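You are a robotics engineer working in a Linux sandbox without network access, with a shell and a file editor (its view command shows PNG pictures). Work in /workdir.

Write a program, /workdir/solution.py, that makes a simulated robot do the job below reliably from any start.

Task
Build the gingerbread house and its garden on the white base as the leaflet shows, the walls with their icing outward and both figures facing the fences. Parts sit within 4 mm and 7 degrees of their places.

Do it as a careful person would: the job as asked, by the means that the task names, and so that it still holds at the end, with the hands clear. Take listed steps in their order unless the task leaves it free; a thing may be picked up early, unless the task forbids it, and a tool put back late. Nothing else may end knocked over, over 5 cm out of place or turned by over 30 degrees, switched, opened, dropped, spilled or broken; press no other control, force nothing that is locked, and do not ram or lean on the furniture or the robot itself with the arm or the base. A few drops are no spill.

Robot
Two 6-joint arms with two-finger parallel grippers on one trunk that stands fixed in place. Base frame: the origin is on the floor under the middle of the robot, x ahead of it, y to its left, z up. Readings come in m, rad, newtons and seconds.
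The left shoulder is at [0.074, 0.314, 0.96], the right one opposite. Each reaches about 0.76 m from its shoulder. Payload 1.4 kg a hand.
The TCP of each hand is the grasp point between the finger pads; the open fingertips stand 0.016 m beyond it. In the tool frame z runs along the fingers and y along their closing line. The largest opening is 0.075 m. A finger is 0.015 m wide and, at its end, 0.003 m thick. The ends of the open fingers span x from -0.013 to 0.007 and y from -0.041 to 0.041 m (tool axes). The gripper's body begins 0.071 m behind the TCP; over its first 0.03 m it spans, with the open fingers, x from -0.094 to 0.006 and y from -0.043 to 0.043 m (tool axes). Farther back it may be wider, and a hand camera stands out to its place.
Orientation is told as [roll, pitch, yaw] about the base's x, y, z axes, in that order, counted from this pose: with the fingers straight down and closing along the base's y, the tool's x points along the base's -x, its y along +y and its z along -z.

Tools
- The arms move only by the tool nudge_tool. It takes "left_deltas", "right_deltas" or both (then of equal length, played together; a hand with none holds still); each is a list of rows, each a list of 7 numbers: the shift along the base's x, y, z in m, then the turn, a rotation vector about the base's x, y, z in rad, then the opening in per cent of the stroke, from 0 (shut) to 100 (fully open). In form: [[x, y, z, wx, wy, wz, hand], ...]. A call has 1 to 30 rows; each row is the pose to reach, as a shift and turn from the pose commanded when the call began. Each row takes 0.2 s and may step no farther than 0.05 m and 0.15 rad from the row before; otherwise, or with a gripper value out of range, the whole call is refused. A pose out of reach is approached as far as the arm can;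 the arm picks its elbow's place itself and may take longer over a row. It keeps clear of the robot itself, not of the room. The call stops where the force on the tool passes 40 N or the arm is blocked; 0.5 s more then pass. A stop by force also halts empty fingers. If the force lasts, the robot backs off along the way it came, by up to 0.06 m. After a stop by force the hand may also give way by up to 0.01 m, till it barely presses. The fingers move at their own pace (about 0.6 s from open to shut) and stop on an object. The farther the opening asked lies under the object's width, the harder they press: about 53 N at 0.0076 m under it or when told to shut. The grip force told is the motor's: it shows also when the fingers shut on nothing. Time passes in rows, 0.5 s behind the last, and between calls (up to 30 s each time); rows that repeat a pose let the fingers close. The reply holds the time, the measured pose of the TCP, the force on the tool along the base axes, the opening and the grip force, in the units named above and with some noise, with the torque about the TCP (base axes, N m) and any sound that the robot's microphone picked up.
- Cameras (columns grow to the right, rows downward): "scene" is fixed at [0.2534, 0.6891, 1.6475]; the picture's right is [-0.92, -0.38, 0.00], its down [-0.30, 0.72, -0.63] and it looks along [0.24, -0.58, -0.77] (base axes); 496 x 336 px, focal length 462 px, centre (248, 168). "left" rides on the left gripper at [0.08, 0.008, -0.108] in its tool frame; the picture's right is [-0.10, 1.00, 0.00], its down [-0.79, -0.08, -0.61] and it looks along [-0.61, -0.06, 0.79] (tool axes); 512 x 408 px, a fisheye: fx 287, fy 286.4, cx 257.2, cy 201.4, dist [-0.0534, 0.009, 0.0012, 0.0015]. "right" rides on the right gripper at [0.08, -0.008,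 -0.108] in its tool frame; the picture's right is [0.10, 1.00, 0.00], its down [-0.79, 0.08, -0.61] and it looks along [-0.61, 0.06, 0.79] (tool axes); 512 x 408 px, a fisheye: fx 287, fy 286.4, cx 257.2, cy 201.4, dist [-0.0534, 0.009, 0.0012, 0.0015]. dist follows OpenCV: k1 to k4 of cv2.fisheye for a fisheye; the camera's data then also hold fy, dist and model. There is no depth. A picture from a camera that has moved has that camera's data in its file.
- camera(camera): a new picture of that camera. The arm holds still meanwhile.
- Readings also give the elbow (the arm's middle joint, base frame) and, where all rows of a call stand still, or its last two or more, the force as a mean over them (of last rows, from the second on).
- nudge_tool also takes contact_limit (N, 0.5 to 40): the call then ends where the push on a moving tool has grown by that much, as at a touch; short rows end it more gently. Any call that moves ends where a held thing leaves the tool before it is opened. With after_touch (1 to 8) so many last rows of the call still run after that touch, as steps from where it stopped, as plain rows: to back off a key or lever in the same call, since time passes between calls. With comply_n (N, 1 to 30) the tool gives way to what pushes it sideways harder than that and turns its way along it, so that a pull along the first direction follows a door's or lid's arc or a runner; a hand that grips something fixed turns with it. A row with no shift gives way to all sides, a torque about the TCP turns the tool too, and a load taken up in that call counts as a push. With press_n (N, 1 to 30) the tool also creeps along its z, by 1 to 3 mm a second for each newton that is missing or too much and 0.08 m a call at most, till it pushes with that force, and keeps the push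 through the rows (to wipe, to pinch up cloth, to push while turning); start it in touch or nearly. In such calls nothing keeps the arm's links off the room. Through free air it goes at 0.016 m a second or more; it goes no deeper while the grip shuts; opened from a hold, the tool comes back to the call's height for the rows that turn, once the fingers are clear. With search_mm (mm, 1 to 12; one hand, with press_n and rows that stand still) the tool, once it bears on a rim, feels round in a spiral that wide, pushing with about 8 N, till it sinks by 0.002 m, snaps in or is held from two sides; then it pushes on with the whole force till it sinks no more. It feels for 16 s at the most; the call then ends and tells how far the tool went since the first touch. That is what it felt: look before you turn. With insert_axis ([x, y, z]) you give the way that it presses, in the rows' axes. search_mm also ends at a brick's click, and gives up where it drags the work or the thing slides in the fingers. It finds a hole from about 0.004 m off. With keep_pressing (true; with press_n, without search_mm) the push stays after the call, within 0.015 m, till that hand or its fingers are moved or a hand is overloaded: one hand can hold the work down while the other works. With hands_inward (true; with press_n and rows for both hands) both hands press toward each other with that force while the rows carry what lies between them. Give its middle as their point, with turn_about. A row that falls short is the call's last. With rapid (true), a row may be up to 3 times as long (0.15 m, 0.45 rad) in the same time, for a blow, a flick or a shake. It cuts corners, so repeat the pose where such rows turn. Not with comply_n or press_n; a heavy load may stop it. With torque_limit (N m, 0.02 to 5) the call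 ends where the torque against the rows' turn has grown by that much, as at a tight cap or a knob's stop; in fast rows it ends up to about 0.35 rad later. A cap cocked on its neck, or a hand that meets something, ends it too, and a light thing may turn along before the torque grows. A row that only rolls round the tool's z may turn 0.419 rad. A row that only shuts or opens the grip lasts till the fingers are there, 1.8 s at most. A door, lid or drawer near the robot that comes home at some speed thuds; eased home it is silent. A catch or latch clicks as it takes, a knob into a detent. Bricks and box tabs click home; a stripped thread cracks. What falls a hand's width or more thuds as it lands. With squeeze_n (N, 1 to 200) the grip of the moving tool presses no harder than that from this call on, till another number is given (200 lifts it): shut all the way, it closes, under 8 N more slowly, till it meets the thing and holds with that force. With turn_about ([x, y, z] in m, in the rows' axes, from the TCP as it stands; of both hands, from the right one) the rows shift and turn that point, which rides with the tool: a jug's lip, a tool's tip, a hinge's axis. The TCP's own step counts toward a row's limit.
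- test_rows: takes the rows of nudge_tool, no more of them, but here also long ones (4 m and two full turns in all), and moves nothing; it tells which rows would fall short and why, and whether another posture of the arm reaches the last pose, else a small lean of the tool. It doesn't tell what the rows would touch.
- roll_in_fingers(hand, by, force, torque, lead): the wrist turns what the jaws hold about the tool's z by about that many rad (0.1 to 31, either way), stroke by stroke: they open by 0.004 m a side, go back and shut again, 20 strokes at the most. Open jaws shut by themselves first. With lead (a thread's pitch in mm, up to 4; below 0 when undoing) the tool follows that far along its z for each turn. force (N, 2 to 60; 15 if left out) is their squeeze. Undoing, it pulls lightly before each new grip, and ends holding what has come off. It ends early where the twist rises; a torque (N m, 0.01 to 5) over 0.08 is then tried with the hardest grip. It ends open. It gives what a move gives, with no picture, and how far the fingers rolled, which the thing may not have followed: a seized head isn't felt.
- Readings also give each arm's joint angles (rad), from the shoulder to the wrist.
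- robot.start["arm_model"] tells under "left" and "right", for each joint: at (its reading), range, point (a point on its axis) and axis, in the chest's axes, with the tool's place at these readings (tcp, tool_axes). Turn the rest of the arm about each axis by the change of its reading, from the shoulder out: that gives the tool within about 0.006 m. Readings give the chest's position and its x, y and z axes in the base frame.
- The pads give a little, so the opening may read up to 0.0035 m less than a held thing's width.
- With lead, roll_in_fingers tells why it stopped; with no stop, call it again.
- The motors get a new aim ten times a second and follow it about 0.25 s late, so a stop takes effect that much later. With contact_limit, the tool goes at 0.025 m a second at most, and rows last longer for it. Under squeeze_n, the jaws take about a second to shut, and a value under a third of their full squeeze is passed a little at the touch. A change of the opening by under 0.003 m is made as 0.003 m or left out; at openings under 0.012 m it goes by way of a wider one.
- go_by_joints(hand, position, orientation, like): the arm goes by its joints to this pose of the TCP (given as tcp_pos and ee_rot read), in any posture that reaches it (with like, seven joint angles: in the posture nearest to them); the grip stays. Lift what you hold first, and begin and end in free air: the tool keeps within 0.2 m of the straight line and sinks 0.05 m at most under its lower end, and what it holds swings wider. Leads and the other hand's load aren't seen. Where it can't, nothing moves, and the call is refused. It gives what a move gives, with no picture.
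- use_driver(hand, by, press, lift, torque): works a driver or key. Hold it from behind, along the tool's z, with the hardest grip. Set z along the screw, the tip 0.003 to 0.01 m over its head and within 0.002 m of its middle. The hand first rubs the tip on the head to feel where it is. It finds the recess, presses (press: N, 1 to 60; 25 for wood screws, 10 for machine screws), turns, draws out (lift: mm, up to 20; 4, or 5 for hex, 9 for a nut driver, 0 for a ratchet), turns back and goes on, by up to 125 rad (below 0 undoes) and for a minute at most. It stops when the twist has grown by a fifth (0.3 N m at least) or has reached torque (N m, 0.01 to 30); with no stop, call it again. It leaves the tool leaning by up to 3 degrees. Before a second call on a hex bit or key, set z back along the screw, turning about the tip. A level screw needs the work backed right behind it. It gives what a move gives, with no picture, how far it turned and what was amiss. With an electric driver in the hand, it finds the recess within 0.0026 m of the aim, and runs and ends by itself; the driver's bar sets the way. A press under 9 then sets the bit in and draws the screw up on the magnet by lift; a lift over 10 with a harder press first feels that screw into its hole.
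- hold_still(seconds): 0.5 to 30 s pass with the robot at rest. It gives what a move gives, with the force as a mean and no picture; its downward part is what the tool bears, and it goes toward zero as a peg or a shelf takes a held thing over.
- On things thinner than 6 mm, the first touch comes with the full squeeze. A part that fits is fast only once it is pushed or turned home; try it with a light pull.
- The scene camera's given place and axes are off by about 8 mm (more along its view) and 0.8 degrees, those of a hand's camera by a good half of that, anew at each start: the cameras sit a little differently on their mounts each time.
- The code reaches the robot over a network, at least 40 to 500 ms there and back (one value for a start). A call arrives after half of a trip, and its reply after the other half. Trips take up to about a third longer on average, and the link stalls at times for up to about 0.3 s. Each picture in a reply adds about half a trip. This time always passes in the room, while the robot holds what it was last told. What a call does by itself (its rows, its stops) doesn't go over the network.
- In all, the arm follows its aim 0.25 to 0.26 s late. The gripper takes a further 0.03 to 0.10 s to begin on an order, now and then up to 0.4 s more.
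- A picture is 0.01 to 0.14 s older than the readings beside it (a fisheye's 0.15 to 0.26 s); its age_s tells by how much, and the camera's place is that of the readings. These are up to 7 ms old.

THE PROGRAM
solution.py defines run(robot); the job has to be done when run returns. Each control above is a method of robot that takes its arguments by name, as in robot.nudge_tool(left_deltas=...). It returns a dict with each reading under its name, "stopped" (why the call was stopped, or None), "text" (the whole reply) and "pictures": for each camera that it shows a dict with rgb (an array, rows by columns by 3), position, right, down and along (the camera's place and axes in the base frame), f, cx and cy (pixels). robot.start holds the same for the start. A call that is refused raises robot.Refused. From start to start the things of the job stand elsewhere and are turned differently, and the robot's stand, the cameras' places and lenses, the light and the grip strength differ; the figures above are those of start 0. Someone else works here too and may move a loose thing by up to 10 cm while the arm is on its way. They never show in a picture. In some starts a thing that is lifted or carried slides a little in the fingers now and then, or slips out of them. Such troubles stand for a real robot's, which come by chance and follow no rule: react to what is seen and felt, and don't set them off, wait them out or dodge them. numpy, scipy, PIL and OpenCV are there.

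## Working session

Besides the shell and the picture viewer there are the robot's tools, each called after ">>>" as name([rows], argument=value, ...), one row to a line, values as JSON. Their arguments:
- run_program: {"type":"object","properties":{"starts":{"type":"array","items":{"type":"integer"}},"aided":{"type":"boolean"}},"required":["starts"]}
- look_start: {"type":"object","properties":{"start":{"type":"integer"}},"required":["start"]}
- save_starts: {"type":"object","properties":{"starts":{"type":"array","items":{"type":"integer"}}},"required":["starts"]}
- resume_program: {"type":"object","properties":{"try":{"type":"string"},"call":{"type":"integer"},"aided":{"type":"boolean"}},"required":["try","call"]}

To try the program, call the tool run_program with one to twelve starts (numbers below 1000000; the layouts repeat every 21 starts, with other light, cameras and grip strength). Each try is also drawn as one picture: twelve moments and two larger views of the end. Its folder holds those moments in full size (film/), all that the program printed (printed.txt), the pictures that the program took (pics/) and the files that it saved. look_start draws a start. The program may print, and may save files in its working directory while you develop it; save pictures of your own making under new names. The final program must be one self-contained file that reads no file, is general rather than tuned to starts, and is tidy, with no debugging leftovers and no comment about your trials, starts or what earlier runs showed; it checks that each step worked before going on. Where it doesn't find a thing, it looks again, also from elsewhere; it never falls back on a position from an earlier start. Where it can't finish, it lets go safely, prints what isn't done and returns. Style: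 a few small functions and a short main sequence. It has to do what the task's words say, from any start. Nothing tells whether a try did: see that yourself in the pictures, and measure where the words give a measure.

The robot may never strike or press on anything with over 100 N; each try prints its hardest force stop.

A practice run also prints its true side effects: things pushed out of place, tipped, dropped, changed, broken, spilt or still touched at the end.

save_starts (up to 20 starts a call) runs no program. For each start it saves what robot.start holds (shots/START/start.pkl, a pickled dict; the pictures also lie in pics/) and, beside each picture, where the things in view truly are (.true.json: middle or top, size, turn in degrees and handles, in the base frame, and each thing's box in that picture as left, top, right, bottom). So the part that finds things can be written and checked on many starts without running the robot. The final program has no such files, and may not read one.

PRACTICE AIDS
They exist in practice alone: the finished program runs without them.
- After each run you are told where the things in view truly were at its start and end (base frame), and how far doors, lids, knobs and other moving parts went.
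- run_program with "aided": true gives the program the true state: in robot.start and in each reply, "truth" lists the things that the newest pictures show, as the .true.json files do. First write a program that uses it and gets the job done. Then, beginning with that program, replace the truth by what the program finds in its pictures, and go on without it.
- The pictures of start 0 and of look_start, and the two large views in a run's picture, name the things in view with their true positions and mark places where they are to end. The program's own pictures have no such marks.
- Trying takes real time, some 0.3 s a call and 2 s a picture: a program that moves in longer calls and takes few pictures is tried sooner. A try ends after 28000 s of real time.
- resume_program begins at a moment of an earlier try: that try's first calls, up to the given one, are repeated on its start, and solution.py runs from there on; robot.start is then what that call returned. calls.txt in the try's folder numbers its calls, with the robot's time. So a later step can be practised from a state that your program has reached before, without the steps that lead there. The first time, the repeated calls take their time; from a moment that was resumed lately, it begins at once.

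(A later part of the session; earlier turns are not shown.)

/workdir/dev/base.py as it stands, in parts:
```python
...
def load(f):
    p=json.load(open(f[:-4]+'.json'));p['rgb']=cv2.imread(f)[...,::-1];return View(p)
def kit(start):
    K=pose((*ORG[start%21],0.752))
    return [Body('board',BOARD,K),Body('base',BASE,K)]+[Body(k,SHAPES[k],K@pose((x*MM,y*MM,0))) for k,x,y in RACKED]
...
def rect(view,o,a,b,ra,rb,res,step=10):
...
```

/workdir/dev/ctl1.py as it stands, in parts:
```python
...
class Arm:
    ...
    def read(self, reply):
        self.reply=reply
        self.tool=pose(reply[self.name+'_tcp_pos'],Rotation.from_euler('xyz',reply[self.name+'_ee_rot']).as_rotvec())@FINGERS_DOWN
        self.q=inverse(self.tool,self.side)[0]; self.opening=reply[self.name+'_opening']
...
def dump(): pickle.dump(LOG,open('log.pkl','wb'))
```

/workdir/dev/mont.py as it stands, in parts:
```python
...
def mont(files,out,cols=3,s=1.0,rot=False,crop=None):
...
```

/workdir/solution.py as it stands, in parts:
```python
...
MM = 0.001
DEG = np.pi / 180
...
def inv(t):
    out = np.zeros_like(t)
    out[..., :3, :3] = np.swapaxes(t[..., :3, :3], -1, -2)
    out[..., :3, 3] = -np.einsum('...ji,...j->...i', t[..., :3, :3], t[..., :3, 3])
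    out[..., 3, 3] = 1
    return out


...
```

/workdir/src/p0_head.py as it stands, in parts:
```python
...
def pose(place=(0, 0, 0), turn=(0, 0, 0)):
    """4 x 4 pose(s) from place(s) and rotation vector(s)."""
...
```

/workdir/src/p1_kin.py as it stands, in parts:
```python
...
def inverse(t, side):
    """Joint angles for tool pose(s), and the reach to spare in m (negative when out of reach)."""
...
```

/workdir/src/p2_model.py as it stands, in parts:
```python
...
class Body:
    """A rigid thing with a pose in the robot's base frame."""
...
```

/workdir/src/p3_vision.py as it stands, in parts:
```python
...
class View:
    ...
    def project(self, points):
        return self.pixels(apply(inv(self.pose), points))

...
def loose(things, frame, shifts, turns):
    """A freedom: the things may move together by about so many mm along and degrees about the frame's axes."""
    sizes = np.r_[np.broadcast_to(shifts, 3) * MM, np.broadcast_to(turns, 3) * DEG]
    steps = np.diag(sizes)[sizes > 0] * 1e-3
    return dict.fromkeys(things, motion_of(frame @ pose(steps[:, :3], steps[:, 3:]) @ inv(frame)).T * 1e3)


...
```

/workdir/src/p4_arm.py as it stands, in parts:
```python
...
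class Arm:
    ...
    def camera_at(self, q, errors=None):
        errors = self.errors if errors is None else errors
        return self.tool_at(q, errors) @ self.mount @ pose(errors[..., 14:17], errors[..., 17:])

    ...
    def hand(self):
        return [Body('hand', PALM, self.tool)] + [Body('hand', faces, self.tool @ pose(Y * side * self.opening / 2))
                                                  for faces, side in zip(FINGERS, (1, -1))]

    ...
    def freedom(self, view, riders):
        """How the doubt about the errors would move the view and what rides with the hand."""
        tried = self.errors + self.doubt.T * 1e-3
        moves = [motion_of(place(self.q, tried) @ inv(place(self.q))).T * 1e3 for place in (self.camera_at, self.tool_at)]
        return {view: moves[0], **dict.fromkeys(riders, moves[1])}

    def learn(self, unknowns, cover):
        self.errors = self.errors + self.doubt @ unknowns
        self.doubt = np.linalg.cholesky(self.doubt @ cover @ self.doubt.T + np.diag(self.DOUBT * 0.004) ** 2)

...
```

View /workdir/start0/pics/000_scene.png

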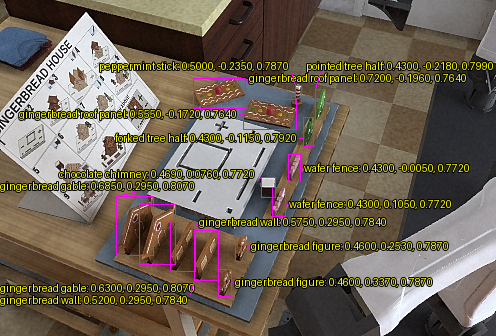

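```bash
cd /workdir; cat dev/base.py dev/ctl1.py dev/mont.py dev/edgeres.py; cat tmp/e.py; ls tmp runs pics | head -150
```

```text
import sys,pickle,json,glob,os,time
for f in ('p0_head','p1_kin','p2_model','p3_vision','p4_arm','p5_room'): exec(compile(open(f'/workdir/src/{f}.py').read().replace('        self.colour = np.array(colour, np.float32)','        self.colour = np.array(colour, np.float32);self.corners=[corners,*holes]'),f,'exec'))
sys.path.insert(0,'/workdir/dev')
from mont import mont
np.set_printoptions(precision=1,suppress=True,linewidth=200)
def toolof(r,n): return pose(r[n+'_tcp_pos'],Rotation.from_euler('xyz',r[n+'_ee_rot']).as_rotvec())@FINGERS_DOWN
ORG={0:(.61,.05),1:(.51,-.1),2:(.46,-.1),3:(.56,-.05),4:(.56,-.05),5:(.61,0),6:(.46,-.05),7:(.46,-.05),8:(.56,0),9:(.61,-.1),10:(.56,-.05),11:(.46,0),12:(.56,-.05),13:(.61,.05),14:(.51,0),15:(.51,.1),16:(.61,0),17:(.56,0),18:(.51,-.05),19:(.51,-.1)}
MOUNT={'left':pose(np.array([79.9,7.7,-106.75])*MM,np.array([-496.7,-547.4,1601.8])*MM),'right':pose(np.array([79.9,-7.2,-106.7])*MM,np.array([-533.8,-483.7,1415.2])*MM)}
def load(f):
    p=json.load(open(f[:-4]+'.json'));p['rgb']=cv2.imread(f)[...,::-1];return View(p)
def kit(start):
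    K=pose((*ORG[start%21],0.752))
    return [Body('board',BOARD,K),Body('base',BASE,K)]+[Body(k,SHAPES[k],K@pose((x*MM,y*MM,0))) for k,x,y in RACKED]
def overlay(view,bodies,s=2,rot=True,gain=1.0):
    c,d,o=render(view,bodies)
    im=cv2.resize(np.clip(view.rgb*180*gain,0,255).astype(np.uint8),None,fx=s,fy=s,interpolation=cv2.INTER_CUBIC)
    c=cv2.resize(c,im.shape[1::-1],interpolation=cv2.INTER_NEAREST)
    e=np.zeros(im.shape[:2],bool);e[:,:-1]|=abs(np.diff(c,axis=1)).sum(2)>0.03;e[:-1]|=abs(np.diff(c,axis=0)).sum(2)>0.03
    im[e]=im[e]*0.4+np.array((0,255,255))*0.6
    im=im[...,::-1]
    return np.ascontiguousarray(im[::-1,::-1] if rot and view.dist is not None else im)
def rect(view,o,a,b,ra,rb,res,step=10):
    A,B=np.meshgrid(np.arange(ra[0],ra[1],res),np.arange(rb[0],rb[1],res))
    P=np.array(o)+(A[...,None]*np.array(a)+B[...,None]*np.array(b))*MM
    uv=view.project(P.reshape(-1,3)).reshape(*A.shape,2).astype(np.float32)
    im=np.clip(cv2.remap(view.rgb*180,uv[...,0],uv[...,1],cv2.INTER_CUBIC),0,255).astype(np.uint8)[...,::-1].copy();ov=im.copy()
    for v in np.arange(np.ceil(ra[0]/step)*step,ra[1],step):
        x=int(round((v-ra[0])/res));cv2.line(ov,(x,0),(x,im.shape[0]),(255,255,0),1);cv2.putText(im,'%d'%v,(x+2,12),0,0.38,(255,255,255),1)
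    for v in np.arange(np.ceil(rb[0]/step)*step,rb[1],step):
        y=int(round((v-rb[0])/res));cv2.line(ov,(0,y),(im.shape[1],y),(255,255,0),1);cv2.putText(im,'%d'%v,(2,y-2),0,0.38,(255,255,255),1)
    return cv2.addWeighted(im,0.75,ov,0.25,0)
def scatter(x,y,c=None,size=(300,220),title=''):
    im=np.full((size[1],size[0],3),255,np.uint8);x=np.array(x,float);y=np.array(y,float)
    x0,x1,y0,y1=x.min(),x.max()+1e-9,y.min(),y.max()+1e-9
    for i in range(len(x)):
        cv2.circle(im,(int(15+(x[i]-x0)/(x1-x0)*(size[0]-30)),int(size[1]-20-(y[i]-y0)/(y1-y0)*(size[1]-40))),3,(0,0,255) if c is not None and c[i]>0 else (255,0,0),-1)
    cv2.putText(im,'%s y %.1f..%.1f'%(title,y0,y1),(4,12),0,0.42,(0,0,0),1);cv2.putText(im,'x %.2f..%.2f'%(x0,x1),(4,size[1]-4),0,0.42,(0,0,0),1);cv2.rectangle(im,(0,0),(size[0]-1,size[1]-1),(0,0,0))
    return im

import pickle
np.set_printoptions(precision=1,suppress=True,linewidth=200)
LOG=[]
class Arm:
    def __init__(self, robot, name):
        self.robot, self.name, self.side = robot, name, 1 if name == 'left' else -1
        self.band = np.array([4,18,14,5,6,5])*MM
        self.read(robot.start); self.sent=self.tool.copy(); self.aim=self.q.copy(); self.grip=100
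    def read(self, reply):
        self.reply=reply
        self.tool=pose(reply[self.name+'_tcp_pos'],Rotation.from_euler('xyz',reply[self.name+'_ee_rot']).as_rotvec())@FINGERS_DOWN
        self.q=inverse(self.tool,self.side)[0]; self.opening=reply[self.name+'_opening']
    def between(self,a,b,pace):
        d,w=gap(forward(a,self.side),forward(b,self.side))
        n=int(max(1,np.ceil(max(d/0.04,w/0.13,abs(b-a).max()/0.15)/pace)))
        return list(a+(b-a)*(np.arange(n)[:,None]+1)/n)
    def send(self, aims, grip=None, **kw):
        aims=np.clip(aims,JOINT_MIN-[0,0,0.1,0,0,0],JOINT_MAX)
        aims=np.array([s for a,b in zip([self.aim,*aims],aims) for s in self.between(a,b,1)])
        T=forward(aims,self.side)
        if grip is not None: self.grip=grip
        for i in range(0,len(T),30):
            t=T[i:i+30]
            rows=np.c_[t[:,:3,3]-self.sent[:3,3],rotvec(t@inv(self.sent)),np.full(len(t),self.grip)]
            r=self.robot.nudge_tool(**{self.name+'_deltas':rows.tolist()},**kw)
            self.read(r);self.sent=t[-1];self.aim=aims[i:i+30][-1]
            LOG.append(('send',self.name,aims[i:i+30],r))
            if r['stopped'] or 'out of reach' in r['text']: print('STOP',r['stopped'],[l for l in r['text'].split('\n') if 'reach' in l])
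    def aims(self,path,pace):
        lead=np.clip(self.aim-self.q,-self.band,self.band);aims=[]
        for a,b,p in zip([self.q,*path],path,np.broadcast_to(pace,len(path))):
            lead=np.where(abs(b-a)>0.002,np.sign(b-a)*self.band,lead)
            aims+=[s+lead for s in self.between(a,b,p)]
        return aims
    def follow(self, path, pace=0.7, relax=False, **kw):
        aims=self.aims(path,pace)
        if relax: aims+=[aims[-1]]*2+[path[-1]]
        self.send(np.array(aims),**kw)
    def snap(self,tag=''):
        r=self.robot.camera(camera=self.name);LOG.append(('snap',self.name,tag,self.reply,r));return r
    def go(self,T,**kw):
        q,sp=inverse(T,self.side)
        assert leeway(T,self.side)>0,(T,q,sp)
        self.follow([q],**kw)
    def err(self,T):
        return np.r_[(self.tool[:3,3]-T[:3,3])*1000,rotvec(self.tool@inv(T))*1000]
    def jaws(self,g,**kw): self.send(np.array([self.aim]),g,**kw)
def D(p,r=0,pt=0,y=0): return pose(p,Rotation.from_euler('xyz',[r,pt,y],degrees=True).as_rotvec())@FINGERS_DOWN
def dump(): pickle.dump(LOG,open('log.pkl','wb'))
import sys,cv2,numpy as np,glob
def mont(files,out,cols=3,s=1.0,rot=False,crop=None):
    ims=[]
    for f in files:
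        im=cv2.imread(f) if isinstance(f,str) else f
        if crop: im=im[crop[1]:crop[3],crop[0]:crop[2]]
        if rot: im=im[::-1,::-1]
        im=cv2.resize(im,None,fx=s,fy=s,interpolation=cv2.INTER_CUBIC if s>1 else cv2.INTER_AREA)
        if isinstance(f,str): cv2.putText(im,f.split('/')[-1][:-4],(5,15),0,0.5,(0,255,255),1)
        ims.append(im)
    h=max(i.shape[0] for i in ims);w=max(i.shape[1] for i in ims)
    ims=[cv2.copyMakeBorder(i,0,h-i.shape[0],0,w-i.shape[1],0) for i in ims]
    while len(ims)%cols: ims.append(ims[0]*0)
    cv2.imwrite(out,np.vstack([np.hstack(ims[i:i+cols]) for i in range(0,len(ims),cols)]))
if __name__=='__main__':
    mont(sys.argv[5:],sys.argv[1],int(sys.argv[2]),float(sys.argv[3]),sys.argv[4]=='1')
def residuals(views_bodies_masks,reach=5):
    R={}
    for v,B,H in views_bodies_masks:
        e=Edges(v,B,H,reach);sh=(np.arange(e.score.shape[1])-e.score.shape[1]//2)*0.5
        k=np.clip((e.score-0.004*sh**2).argmax(1),1,len(sh)-2);r=np.arange(len(k));a,p,c=(e.score[r,k+d] for d in(-1,0,1))
        f=sh[k]+0.5*np.clip((c-a)/np.maximum(4*p-2*a-2*c,1e-6),-1,1)
        for i,b in enumerate(B):
            m=(e.owner==i)&(p>0.7)
            R.setdefault(b.name,[b,[]])[1].append(np.c_[apply(inv(b.pose),e.points[m])*1e3,e.slope[m]@b.pose[:3,:3]*1e-3,f[m]])
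    return {k:(b,np.vstack(v)) for k,(b,v) in R.items()}
def report(R,names,minlen=12,minn=25,thr=0.25):
    for n in names:
        b,D=R[n];seen=set()
        for f in b.faces:
            for L in f.corners:
                for a,c in zip(L,np.roll(L,-1,0)):
                    key=tuple(np.round(a+c,1));l=np.linalg.norm(c-a)
                    if key in seen or l<minlen: continue
                    seen.add(key);t=(c-a)/l;d=D[:,:3]-a;s=d@t;m=(s>1.5)&(s<l-1.5)&(np.linalg.norm(d-s[:,None]*t,axis=1)<0.8)
                    if m.sum()<minn: continue
                    J=D[m,3:6];J=J-np.outer(J@t,t);y=D[m,6];w=np.ones(len(y))
                    for _ in range(8):
                        x=np.linalg.solve(J.T*w@J+np.eye(3)*2,J.T*w@y);w=1/(1+((y-J@x)/0.6)**2)
                    if np.linalg.norm(x)>thr: print(n,a,c,m.sum(),'off',x,'res %.2f'%np.median(abs(y-J@x)))
exec(open('/workdir/dev/base.py').read())
class Rb: start=pickle.load(open('shots/0/start.pkl','rb'))
arms=[Arm(Rb,n) for n in('left','right')]
print(len(HAND_SKIN),len(FINGER_SKINS[0]))
def grips(kind):
    o=OUTLINES[kind];top=o[:,1].max();G=[];I=[]
    for y,z in {'gable':[(0,85),(0,70),(20,70),(-20,70)],'wall':[(0,52),(15,52),(-15,52)],'figure':[(0,50)],'fence':[(0,35)],'forked tree':[(0,45)],'pointed tree':[(0,72)]}[kind]:
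        for b in range(-75,76,5):
            for s in (1,-1):
                g=pose((0,y*MM,z*MM))@spin(X,b*DEG)@FINGERS_DOWN@spin(Z,s*np.pi/2)
                p=apply(inv(g),outline_points(SHAPES[kind]))
                if ((p[:,2]>-0.055)|((p[:,0]>0.015)&(p[:,2]>-0.085))).all(): G.append(g);I.append((y,z,b,s))
    return np.array(G),I
LE=np.array([0,4,8,12,16,20,24,28])
def need(arm,room,P,G,lift=0.025):
    best=np.full(len(G),99.)
    for a in sorted(set([*LE,*-LE]),key=abs):
        k=np.nonzero(best==99)[0];T=P@pose((0,0,.008))@spin(Y,a*DEG)@pose((0,0,-.008))@G[k]
        q,l=arm.joints(T);l=np.minimum(l,arm.joints(pose((0,0,lift))@T)[1]);ok=l>0.002
        if ok.any():
            c=room.clearance(arm_points(arm,q[ok],0.027));best[k[ok][c>=0.004]]=abs(a)
    return best
H=pose((0,0,0.010));F=spin(Z,np.pi);Q=spin(Z,np.pi/2)
for o in [(0.46,-.1),(0.46,0),(.51,-.1),(.51,.1),(.56,-.05),(.56,0),(.61,-.1),(.61,0),(.61,.05)]:
    K=pose((*o,0.752));B=[Body('board',BOARD,K),Body('base',BASE,K),Body('s',SURROUNDS,K),Body('s',SHELF,np.eye(4))]
    P=[Body(k,SHAPES[k],K@pose((x*MM,y*MM,0))) for k,x,y in RACKED]
    def S(x,y,r=np.eye(4)): return K@pose((x*MM,y*MM,.01))@r
    print('origin',o)
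    for name,i,t in [('g front->back',1,S(84.5,0,F)),('g rear->front',0,S(-14.5,0)),('wall L',2,S(35,44.5,inv(Q))),('wall R',3,S(35,-44.5,Q)),('fork',8,S(40,-114)),('point',9,S(40,-114,Q)),('figL',5,S(0,112)),('figR',4,S(-45,-114)),('fenceL',6,S(-90,52)),('fenceR',7,S(-90,-52))]:
        if name=='fork':
            for s in(1,-1): B.append(Body('r',SHAPES['roof'],S(35,0)@pose((0,0,.11))@spin(X,-s*38*DEG)@pose((0,s*.038,0))@Q))
            B.append(Body('c',SHAPES['chimney'],S(35,0)@pose((0,0,.108))))
        p=P[i];room=Room(B+[x for x in P if x is not p]);G,I=grips(p.name);txt=''
        for arm in arms:
            a=need(arm,room,p.pose,G);b=need(arm,room,t,G,0.09 if name in('wall L','wall R','point') else 0.025)
            c=a**2+b**2;k=c.argmin()
            txt+='| %s pick %2d put %2d both %2d/%2d %-18s'%(arm.name[0],a.min(),b.min(),a[k],b[k],str(I[k]) if c[k]<9000 else '')
        if ' 0/ 0' not in txt: print('  %-14s'%name,txt)
        p.pose=t
pics:

runs:
002_start1
003_start11
004_start11
005_start11
006_start11
007_start11
007_start3
008_start3
009_start14
009_start3
010_start14
010_start3
011_start3
012_start14
012_start3

tmp:
F.pkl
a.py
all.png
b.py
c.py
cal.pkl
d.py
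e.py
m.png
m2.png
q.py
rel.py
s0.png
truth.txt
```

```bash
cd /workdir; cat shots/0/pics/*scene.true.json 2>/dev/null | head -c 5000; ls shots/0 shots/0/pics; cat solution.py | head -80
```

```text
{"time_s": 0.0, "things": [{"name": "gingerbread gable", "centre": [0.685, 0.295, 0.807], "size": [0.143, 0.007, 0.11], "yaw": -90.0, "tilt": 0, "foot_top_z": [0.752, 0.862], "box": [116, 196, 153, 255]}, {"name": "gingerbread wall", "centre": [0.575, 0.295, 0.784], "size": [0.091, 0.007, 0.064], "yaw": -90.0, "tilt": 0, "foot_top_z": [0.752, 0.816], "box": [170, 221, 195, 271]}, {"name": "gingerbread roof panel", "centre": [0.555, -0.172, 0.764], "size": [0.076, 0.13, 0.024], "yaw": 96.0, "tilt": 0, "foot_top_z": [0.752, 0.776], "box": [243, 99, 296, 129]}, {"name": "gingerbread figure", "centre": [0.46, 0.337, 0.787], "size": [0.05, 0.007, 0.07], "yaw": -90.0, "tilt": 0, "foot_top_z": [0.752, 0.822], "box": [218, 269, 231, 296]}, {"name": "wafer fence", "centre": [0.43, 0.105, 0.772], "size": [0.066, 0.007, 0.04], "yaw": -90.0, "tilt": 0, "foot_top_z": [0.752, 0.792], "box": [272, 187, 285, 216]}, {"name": "gingerbread gable", "centre": [0.63, 0.295, 0.807], "size": [0.143, 0.007, 0.11], "yaw": -90.0, "tilt": 0, "foot_top_z": [0.752, 0.862], "box": [139, 204, 175, 264]}, {"name": "gingerbread wall", "centre": [0.52, 0.295, 0.784], "size": [0.091, 0.007, 0.064], "yaw": -90.0, "tilt": 0, "foot_top_z": [0.752, 0.816], "box": [194, 230, 218, 280]}, {"name": "gingerbread roof panel", "centre": [0.72, -0.196, 0.764], "size": [0.076, 0.13, 0.024], "yaw": -44.0, "tilt": 0, "foot_top_z": [0.752, 0.776], "box": [193, 78, 245, 108]}, {"name": "gingerbread figure", "centre": [0.46, 0.253, 0.787], "size": [0.05, 0.007, 0.07], "yaw": -90.0, "tilt": 0, "foot_top_z": [0.752, 0.822], "box":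 [235, 235, 247, 261]}, {"name": "wafer fence", "centre": [0.43, -0.005, 0.772], "size": [0.066, 0.007, 0.04], "yaw": -90.0, "tilt": 0, "foot_top_z": [0.752, 0.792], "box": [288, 154, 300, 181]}, {"name": "chocolate chimney", "centre": [0.469, 0.076, 0.772], "size": [0.03, 0.026, 0.04], "yaw": 18.0, "tilt": 0, "foot_top_z": [0.752, 0.792], "box": [261, 177, 275, 197]}, {"name": "forked tree half", "centre": [0.43, -0.115, 0.792], "size": [0.066, 0.007, 0.08], "yaw": -90.0, "tilt": 0, "foot_top_z": [0.752, 0.832], "box": [303, 117, 313, 146]}, {"name": "pointed tree half", "centre": [0.43, -0.218, 0.799], "size": [0.066, 0.007, 0.094], "yaw": -90.0, "tilt": 0, "foot_top_z": [0.752, 0.846], "box": [315, 89, 325, 119]}, {"name": "peppermint stick", "centre": [0.5, -0.235, 0.787], "size": [0.012, 0.012, 0.07], "yaw": -90.0, "tilt": 0, "foot_top_z": [0.752, 0.822], "box": [295, 85, 301, 103]}]}shots/0:
pics
start.pkl

shots/0/pics:
000_left.json
000_left.png
000_left.true.json
000_right.json
000_right.png
000_right.true.json
000_scene.json
000_scene.png
000_scene.true.json
"""Builds the gingerbread house and its garden as the leaflet shows."""
import itertools

import cv2
import numpy as np
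from scipy.spatial.transform import Rotation

MM = 0.001
DEG = np.pi / 180
X, Y, Z = np.eye(3)


class Trouble(Exception):
    """A step did not work out."""


# ---------------------------------------------------------------- poses

def pose(place=(0, 0, 0), turn=(0, 0, 0)):
    """4 x 4 pose(s) from place(s) and rotation vector(s)."""
    place, turn = np.broadcast_arrays(np.asarray(place, float), np.asarray(turn, float))
    out = np.zeros(place.shape[:-1] + (4, 4))
    out[..., :3, :3] = Rotation.from_rotvec(turn.reshape(-1, 3).copy()).as_matrix().reshape(out.shape[:-2] + (3, 3))
    out[..., :3, 3] = place
    out[..., 3, 3] = 1
    return out


def spin(axis, angle):
    return pose(turn=np.multiply.outer(angle, axis))


def inv(t):
    out = np.zeros_like(t)
    out[..., :3, :3] = np.swapaxes(t[..., :3, :3], -1, -2)
    out[..., :3, 3] = -np.einsum('...ji,...j->...i', t[..., :3, :3], t[..., :3, 3])
    out[..., 3, 3] = 1
    return out


def apply(t, points):
    return np.asarray(points) @ np.swapaxes(t[..., :3, :3], -1, -2) + t[..., None, :3, 3]


def at(t, point):
    return t[..., :3, :3] @ np.asarray(point, float) + t[..., :3, 3]


def rotvec(t):
    return Rotation.from_matrix(t[..., :3, :3]).as_rotvec()


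def unit(v):
    return v / (np.linalg.norm(v, axis=-1, keepdims=True) + 1e-12)


def blend(a, b, share):
    """Poses on the straight way from pose a to pose b."""
    share = np.asarray(share, float)[..., None]
    out = pose(turn=share * rotvec(b @ inv(a))) @ a
    out[..., :3, 3] = a[:3, 3] + share * (b[:3, 3] - a[:3, 3])
    return out


def gap(a, b):
    """Distance and angle between two poses."""
    d = inv(a) @ b
    return np.linalg.norm(d[:3, 3]), np.linalg.norm(rotvec(d))


# ---------------------------------------------------------------- the arms' kinematics

UPPER_ARM, FOREARM, WRIST, ELBOW_ZERO = 0.264, 0.25224, 0.074, 0.24017
FLANGE = pose((0.044, 0, 0.1663))
FINGERS_DOWN = spin(Y, np.pi)
JOINT_MIN = np.array([-2.58, -1.53, 0.45, -1.535, 0.15, -2.059])
JOINT_MAX = np.array([3.01, 2.05, 3.05, 1.535, 2.99, 2.059])


def shoulder(side):
```

```bash
cd /workdir; ls runs/003_start11/pics runs/004_start11/pics runs/005_start11/pics runs/006_start11/pics | grep png | tr '\n' ' '; python3 dev/mont.py tmp/m.png 4 0.75 1 $(ls runs/006_start11/pics/*right.png | head -12)
```

```text
000_left.png 000_right.png 000_scene.png 003_left.png 006_left.png 008_left.png 010_left.png 012_left.png 015_left.png 017_left.png 019_left.png 022_left.png 025_left.png 027_left.png 029_left.png 031_left.png 034_left.png 036_left.png 000_left.png 000_right.png 000_scene.png 003_left.png 006_left.png 008_left.png 016_left.png 022_left.png 030_left.png 000_left.png 000_right.png 000_scene.png 003_left.png 006_left.png 009_left.png 013_left.png 016_left.png 020_left.png 028_left.png 031_left.png 035_left.png 000_left.png 000_right.png 000_scene.png 005_left.png 008_left.png 011_left.png 015_left.png 018_left.png 022_left.png 025_left.png 028_left.png 032_left.png 035_left.png 039_left.png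 042_left.png 045_left.png 052_right.png 055_right.png 059_right.png 062_right.png 065_right.png 069_right.png 072_right.png 076_right.png 079_right.png 083_right.png 086_right.png 089_right.png 
```

View /workdir/tmp/m.png

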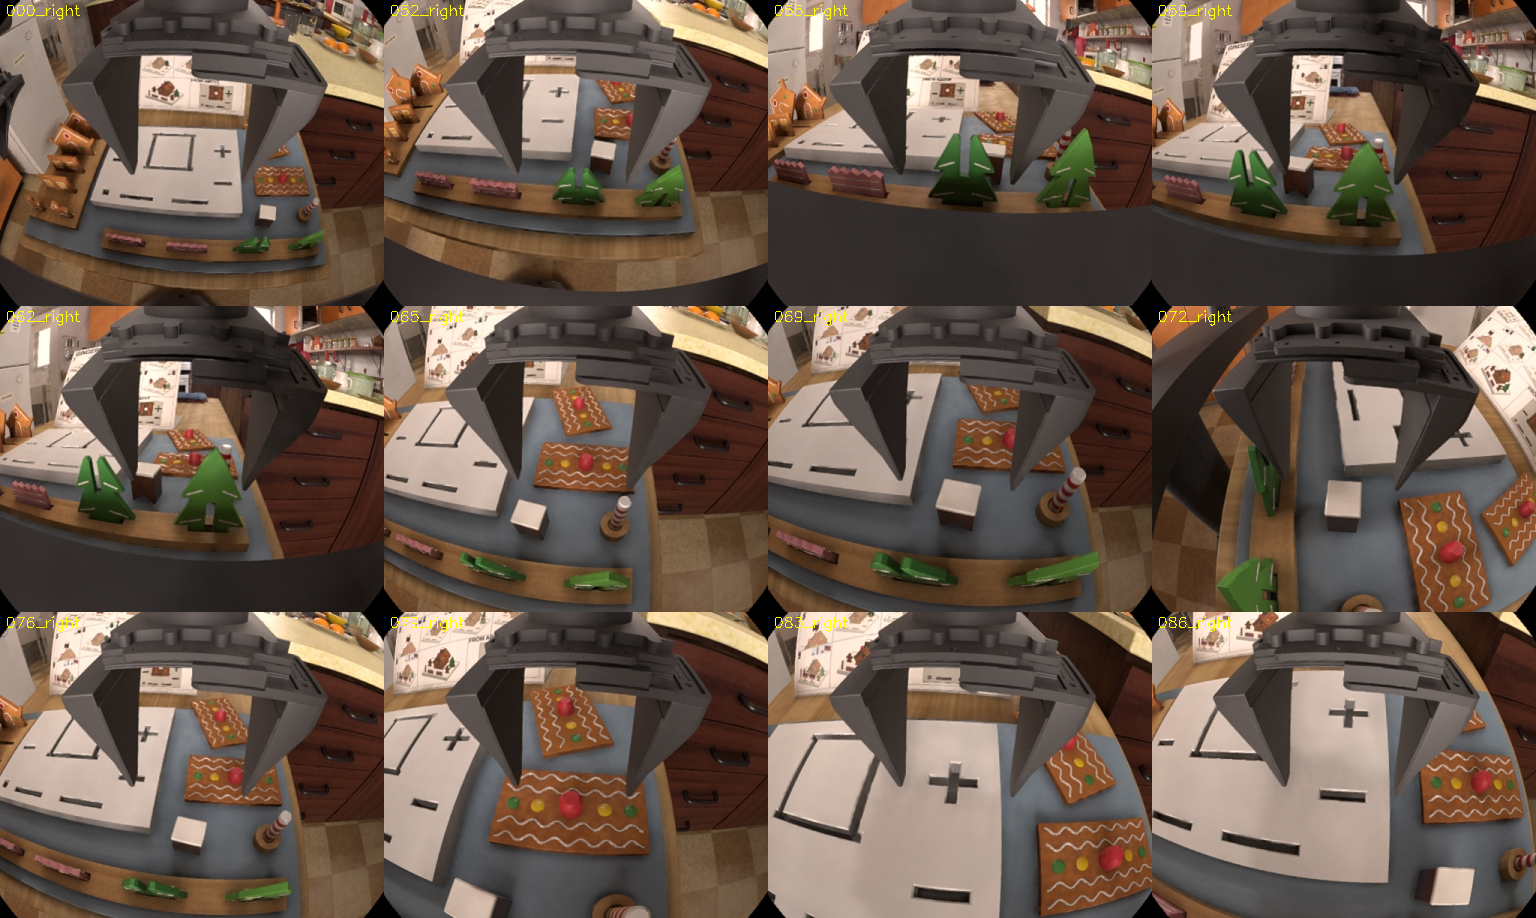

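```bash
cd /workdir; python3 dev/mont.py tmp/m.png 5 0.6 1 $(ls runs/006_start11/pics/*left.png | head -15)
```

```text
(no output)
```

View /workdir/tmp/m.png

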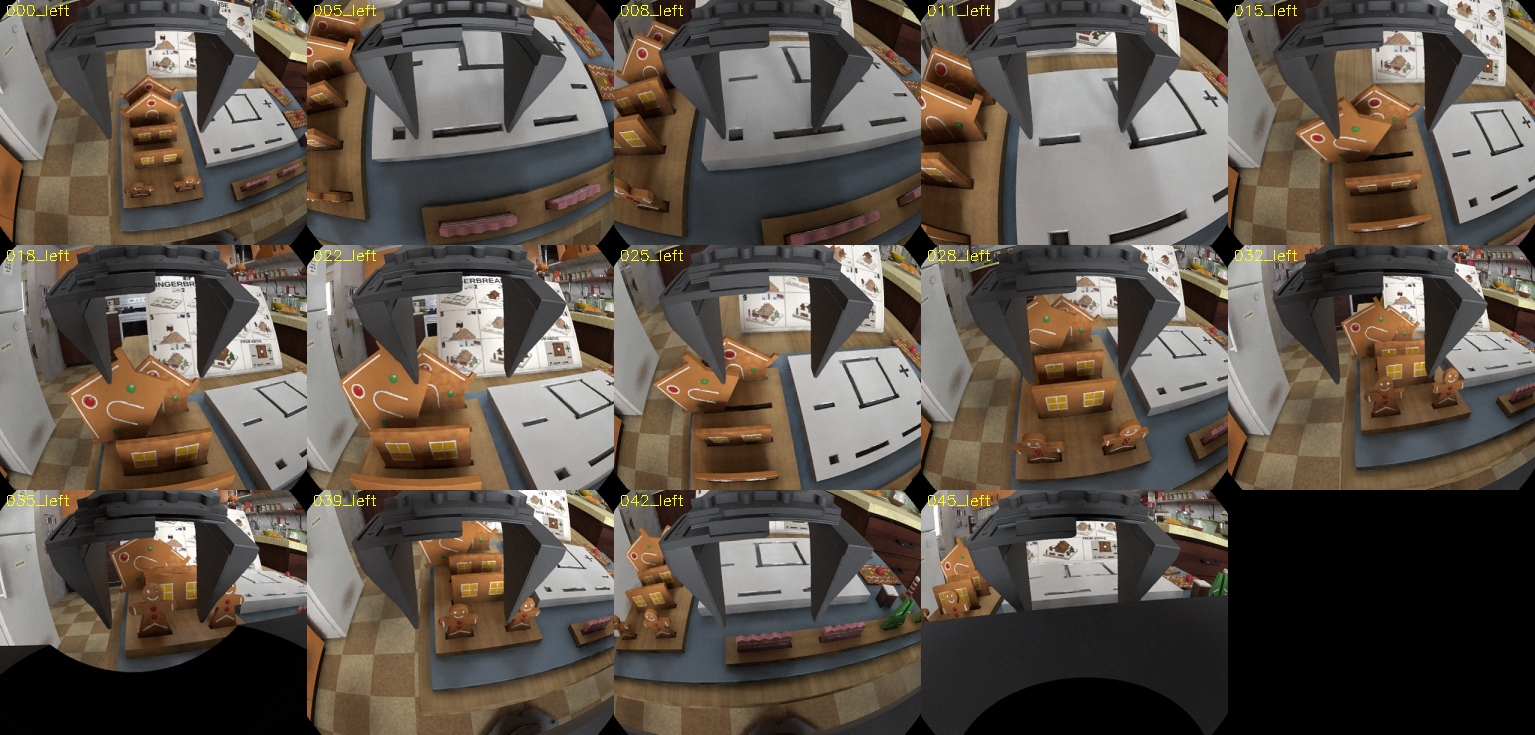

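```bash
cd /workdir; python3 dev/mont.py tmp/m.png 5 0.6 1 $(ls runs/003_start11/pics/*left.png | head -15)
```

```text
(no output)
```

View /workdir/tmp/m.png

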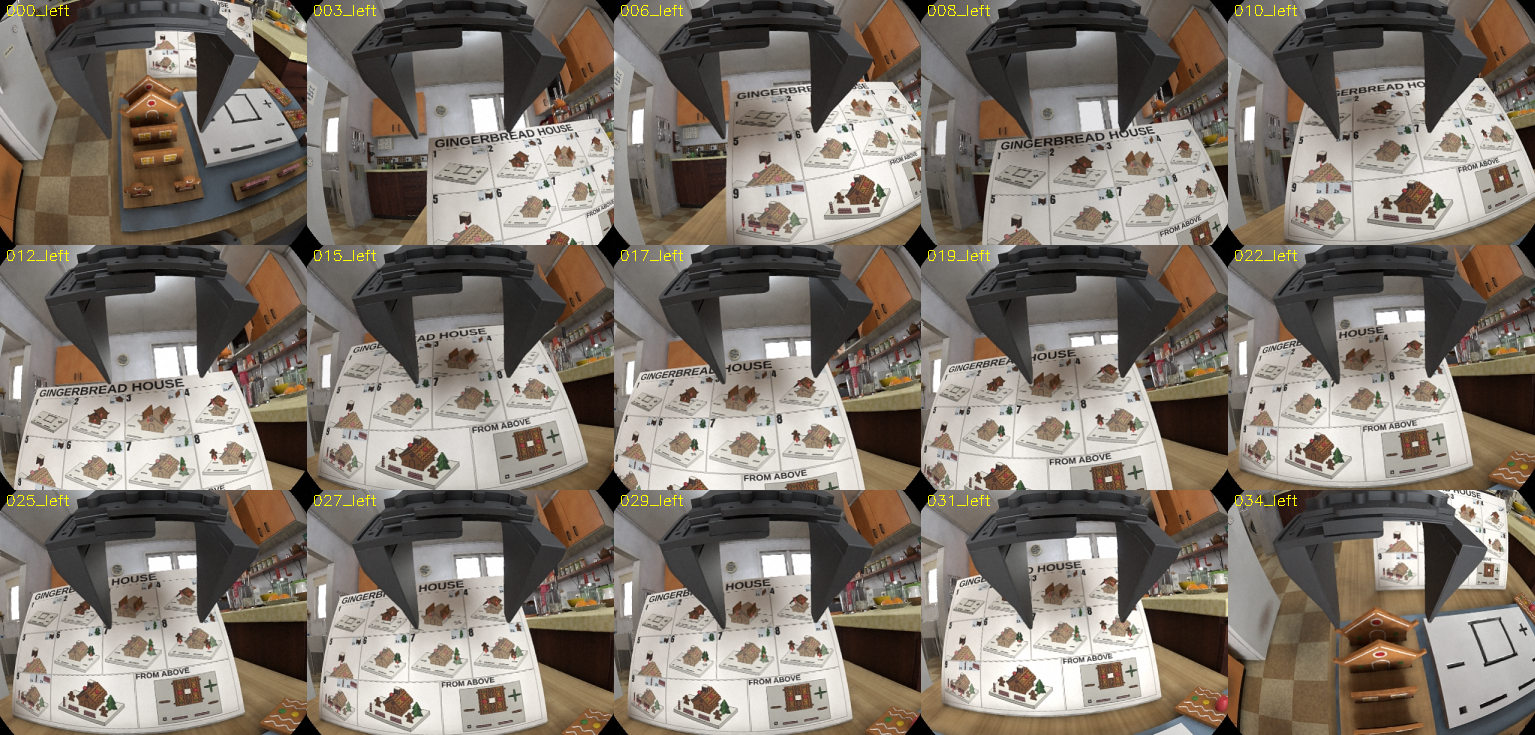

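```bash
cd /workdir; python3 - <<'E'
import cv2,numpy as np
a=cv2.imread('runs/003_start11/pics/010_left.png')[::-1,::-1][150:408,0:512]
b=cv2.imread('runs/003_start11/pics/015_left.png')[::-1,::-1][130:408,0:512]
im=np.vstack([a,b]);cv2.imwrite('tmp/m.png',cv2.resize(im,None,fx=2.6,fy=2.6,interpolation=cv2.INTER_LANCZOS4))
E
```

```text
(no output)
```

View /workdir/tmp/m.png

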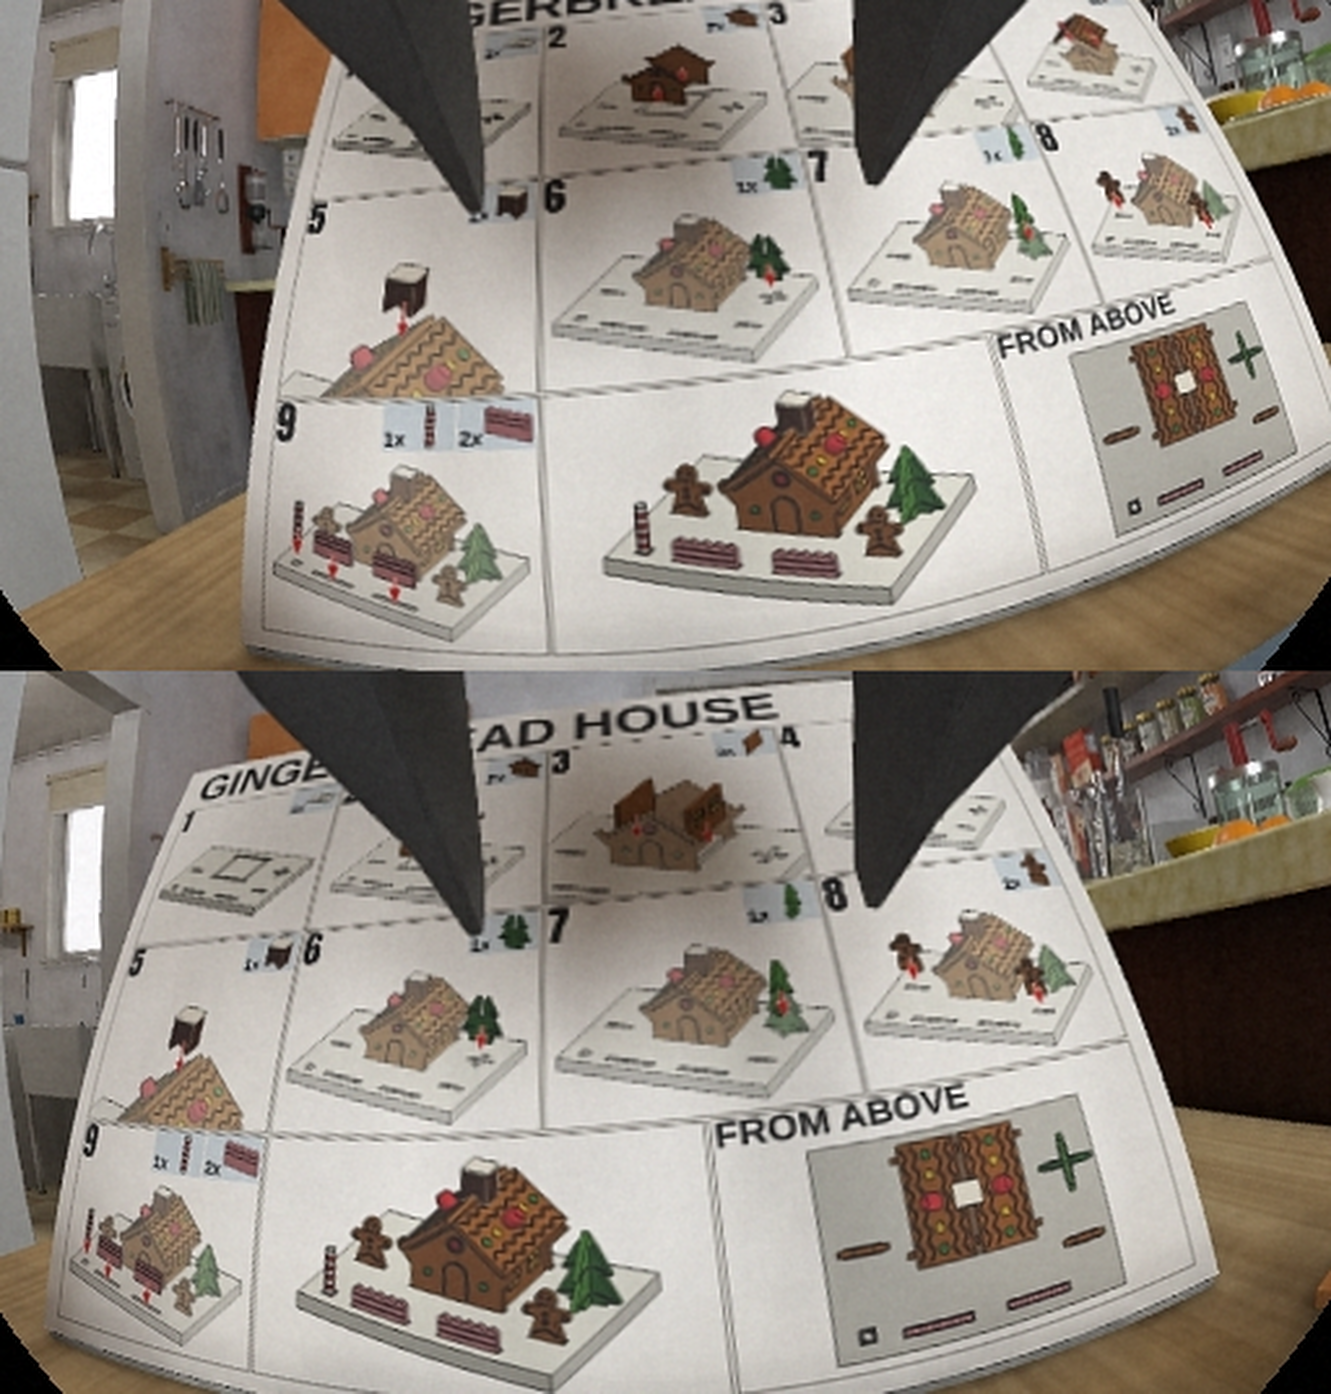

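```bash
cd /workdir; cat > tmp/f.py <<'E'
exec(open('/workdir/dev/base.py').read())
import types
st=pickle.load(open('shots/11/start.pkl','rb'))
class Rb: start=st
arm=Arm(Rb,'right')
B=kit(11)
tr=json.load(open('shots/11/pics/000_scene.true.json'))['things']+json.load(open('shots/11/pics/000_right.true.json'))['things']
seen=set()
for t in tr:
    k={'gingerbread roof panel':'roof','chocolate chimney':'chimney'}.get(t['name'])
    if k and tuple(t['centre']) not in seen:
        seen.add(tuple(t['centre']));print(t)
        B.append(Body(k,SHAPES[k],pose((*t['centre'][:2],0.752),Z*t['yaw']*DEG)))
arm.opening=0.075
V=[]
for f in sorted(glob.glob('runs/006_start11/pics/*right.png')):
    v=load(f);arm.q=inverse(v.pose@inv(arm.mount),-1)[0];v.pose=arm.camera_at(arm.q);H=arm.hand()
    t=time.time()
    (a,_),ag=fit([v],B,H,[arm.freedom(v,H),loose([v]+H,v.pose,0.7,0.15)],(36,10,4))
    arm.learn(*a);print(f[-14:],'%.2f'%(time.time()-t),ag[B[0]],ag[B[1]],_[0],arm.errors[6:]*1e3)
    V.append(v)
pickle.dump([(f,v.pose) for f,v in zip(sorted(glob.glob('runs/006_start11/pics/*right.png')),V)],open('tmp/r11.pkl','wb'))
K=B[0].pose[:3,3]
ims=[rect(V[i],K+np.array([-183.5,y,0])*MM,-Y,-Z,(-42,42),(-100,0),0.2) for i,y in((2,-165),(3,-165),(4,-268),(3,-268))]
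mont(ims,'tmp/m.png',4)
E
python3 tmp/f.py
```

```text
{'name': 'gingerbread roof panel', 'centre': [0.437, -0.248, 0.764], 'size': [0.076, 0.13, 0.024], 'yaw': 0.0, 'tilt': 0, 'foot_top_z': [0.752, 0.776]}
{'name': 'gingerbread roof panel', 'centre': [0.567, -0.23, 0.764], 'size': [0.076, 0.13, 0.024], 'yaw': -71.0, 'tilt': 0, 'foot_top_z': [0.752, 0.776], 'box': [201, 135, 241, 151]}
{'name': 'chocolate chimney', 'centre': [0.344, -0.194, 0.772], 'size': [0.03, 0.026, 0.04], 'yaw': 81.0, 'tilt': 0, 'foot_top_z': [0.752, 0.792], 'box': [281, 145, 293, 162]}
/000_right.png 0.42 [319 524] [426 426] [ 0.  -0.  -0.  -0.  -0.1  0.1] [-3.4 -4.1 -4.6 -5.5  3.8 15.6 -0.1 -0.   0.  -0.  -0.9 -0.7 -1.4  1.4]
/052_right.png 0.25 [299 488] [226 227] [-0.   0.   0.  -0.  -0.2  0.1] [-3.2 -4.  -4.9 -6.9  3.1 16.6 -0.1 -0.  -0.  -0.  -0.9 -0.4 -1.6  1.4]
/055_right.png 0.33 [162 531] [156 184] [ 0.2 -0.2 -0.5 -0.1  0.5 -0.1] [ -1.2  -0.5  -1.3 -11.6   3.8  19.4  -0.    0.2  -0.1   3.2  -5.2  -3.2  -1.7   1.7]
/059_right.png 0.26 [233 473] [162 195] [ 0.1  0.2  0.6 -0.5 -0.  -0.3] [ -1.6  -5.   -1.5 -14.   -1.6  18.9   1.1  -1.5  -0.1   2.   -4.9  -3.3  -4.5  -0.6]
/062_right.png 0.25 [247 465] [156 189] [ 0.   0.   0.4 -0.3 -0.  -0.1] [ -1.6  -6.4  -0.9 -14.5  -2.6  18.8   1.4  -1.9  -0.1   1.7  -4.8  -3.3  -5.1  -1. ]
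/065_right.png 0.27 [334 449] [316 344] [ 0.  -0.1  0.6 -0.3  0.4 -0.8] [ -0.5  -5.   -2.6 -16.3  -2.9  19.4   0.7  -0.8  -0.    1.9  -4.4  -4.4  -8.   -3.2]
/069_right.png 0.27 [343 490] [326 375] [-0.9  0.4  0.1  0.4 -0.7  0.2] [ -1.4  -5.3  -3.9 -14.7  -3.1  18.4   1.8  -1.3   0.    2.5  -5.   -3.   -7.1  -2.7]
/072_right.png 0.27 [149 233] [148 200] [ 0.1 -0.1  0.3  0.5  0.5 -0.4] [ -0.9  -7.   -4.1 -12.6   0.4  18.1   2.2  -1.6  -1.1   3.7  -4.4  -0.5  -4.3  -0. ]
/076_right.png 0.27 [310 474] [391 444] [ 0.6  0.5  0.1  0.5  0.6 -0.8] [ -0.4  -7.2  -3.4 -12.9   0.6  18.5   2.7  -1.6  -1.    3.8  -4.7  -0.4  -4.6  -0.1]
/079_right.png 0.24 [59 89] [264 323] [ 0.5 -0.5 -0.1  0.1 -0.3 -0.1] [  0.1  -7.3  -2.7 -13.9   1.5  19.3   2.9  -1.3  -1.    3.5  -4.6  -0.7  -4.8  -0.1]
/083_right.png 0.25 [52 98] [476 488] [-0.9 -0.2  1.1 -0.3 -1.   0.4] [ -0.9  -7.8  -2.5 -14.4   0.2  18.    4.9  -0.2  -1.1   3.6  -4.6  -0.8  -4.7  -0.2]
/086_right.png 0.31 [138 224] [478 487] [ 1.  -0.9  0.8 -0.3 -0.4 -0. ] [ -0.2  -7.   -3.  -14.9   0.6  19.1   5.    1.1  -1.1   3.3  -4.4  -1.1  -4.5   0.1]
/089_right.png 0.25 [153 182] [581 586] [ 1.5 -0.1 -0.1 -0.1  0.8  0. ] [  0.3  -6.7  -2.3 -16.2   0.2  20.    4.6   1.1  -1.1   3.2  -4.5  -1.   -4.5   0.3]
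```

View /workdir/tmp/m.png

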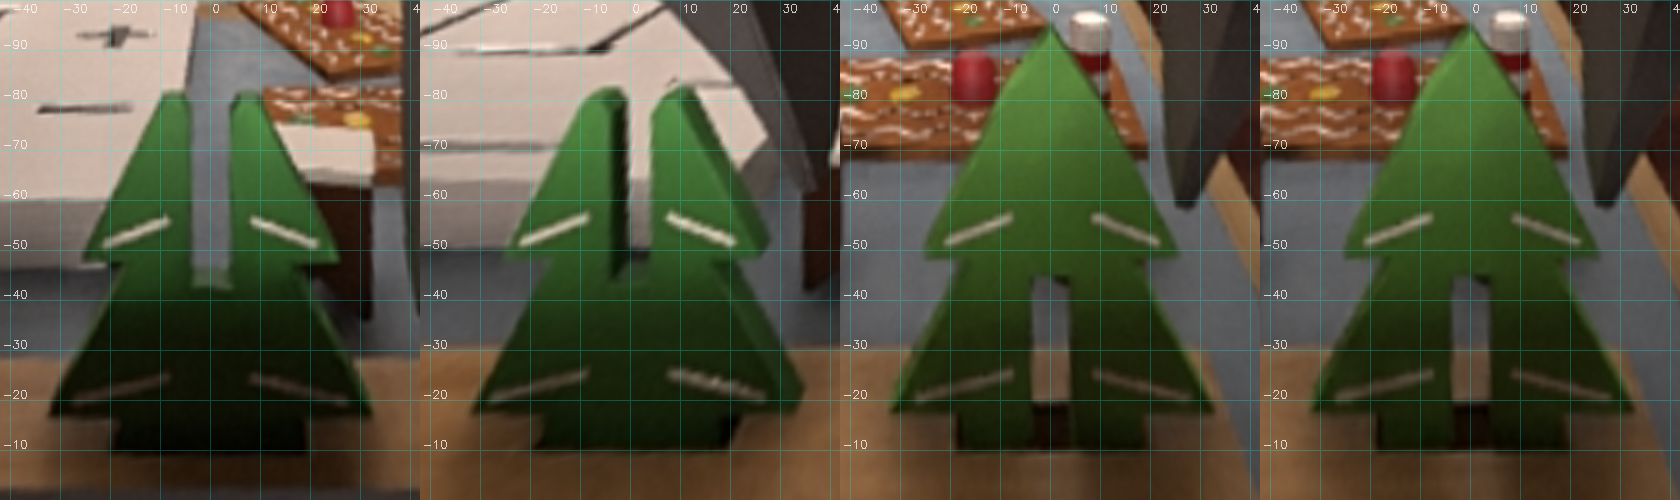

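```bash
cd /workdir; cat > tmp/g.py <<'E'
exec(open('/workdir/dev/base.py').read())
V=[]
for f,p in pickle.load(open('tmp/r11.pkl','rb')):
    v=load(f);v.pose=p;V.append(v)
R=np.array([.437,-.248,.759]);C=pose((.344,-.194,.752),Z*81*DEG)
ims=[rect(V[9],R,-Y,-X,(-72,72),(-45,45),0.25),rect(V[11],R,-Y,-X,(-72,72),(-45,45),0.25),rect(V[3],R-Z*.007,-Y,-Z,(-30,30),(-40,5),0.125,5)]
def crop(v,p,h=35,s=5):
    u=v.project(np.array([p]))[0].astype(int);im=np.clip(v.rgb*180*1.6,0,255).astype(np.uint8)[...,::-1];im=cv2.copyMakeBorder(im,h,h,h,h,0)[u[1]:u[1]+2*h,u[0]:u[0]+2*h][::-1,::-1]
    return cv2.resize(im,None,fx=s,fy=s,interpolation=cv2.INTER_CUBIC)
ims+=[np.hstack([crop(V[i],C[:3,3]+Z*.02,28) for i in p]) for p in((3,4),(5,6),(7,8))]
mont(ims,'tmp/m.png',3)
E
python3 tmp/g.py
```

```text
(no output)
```

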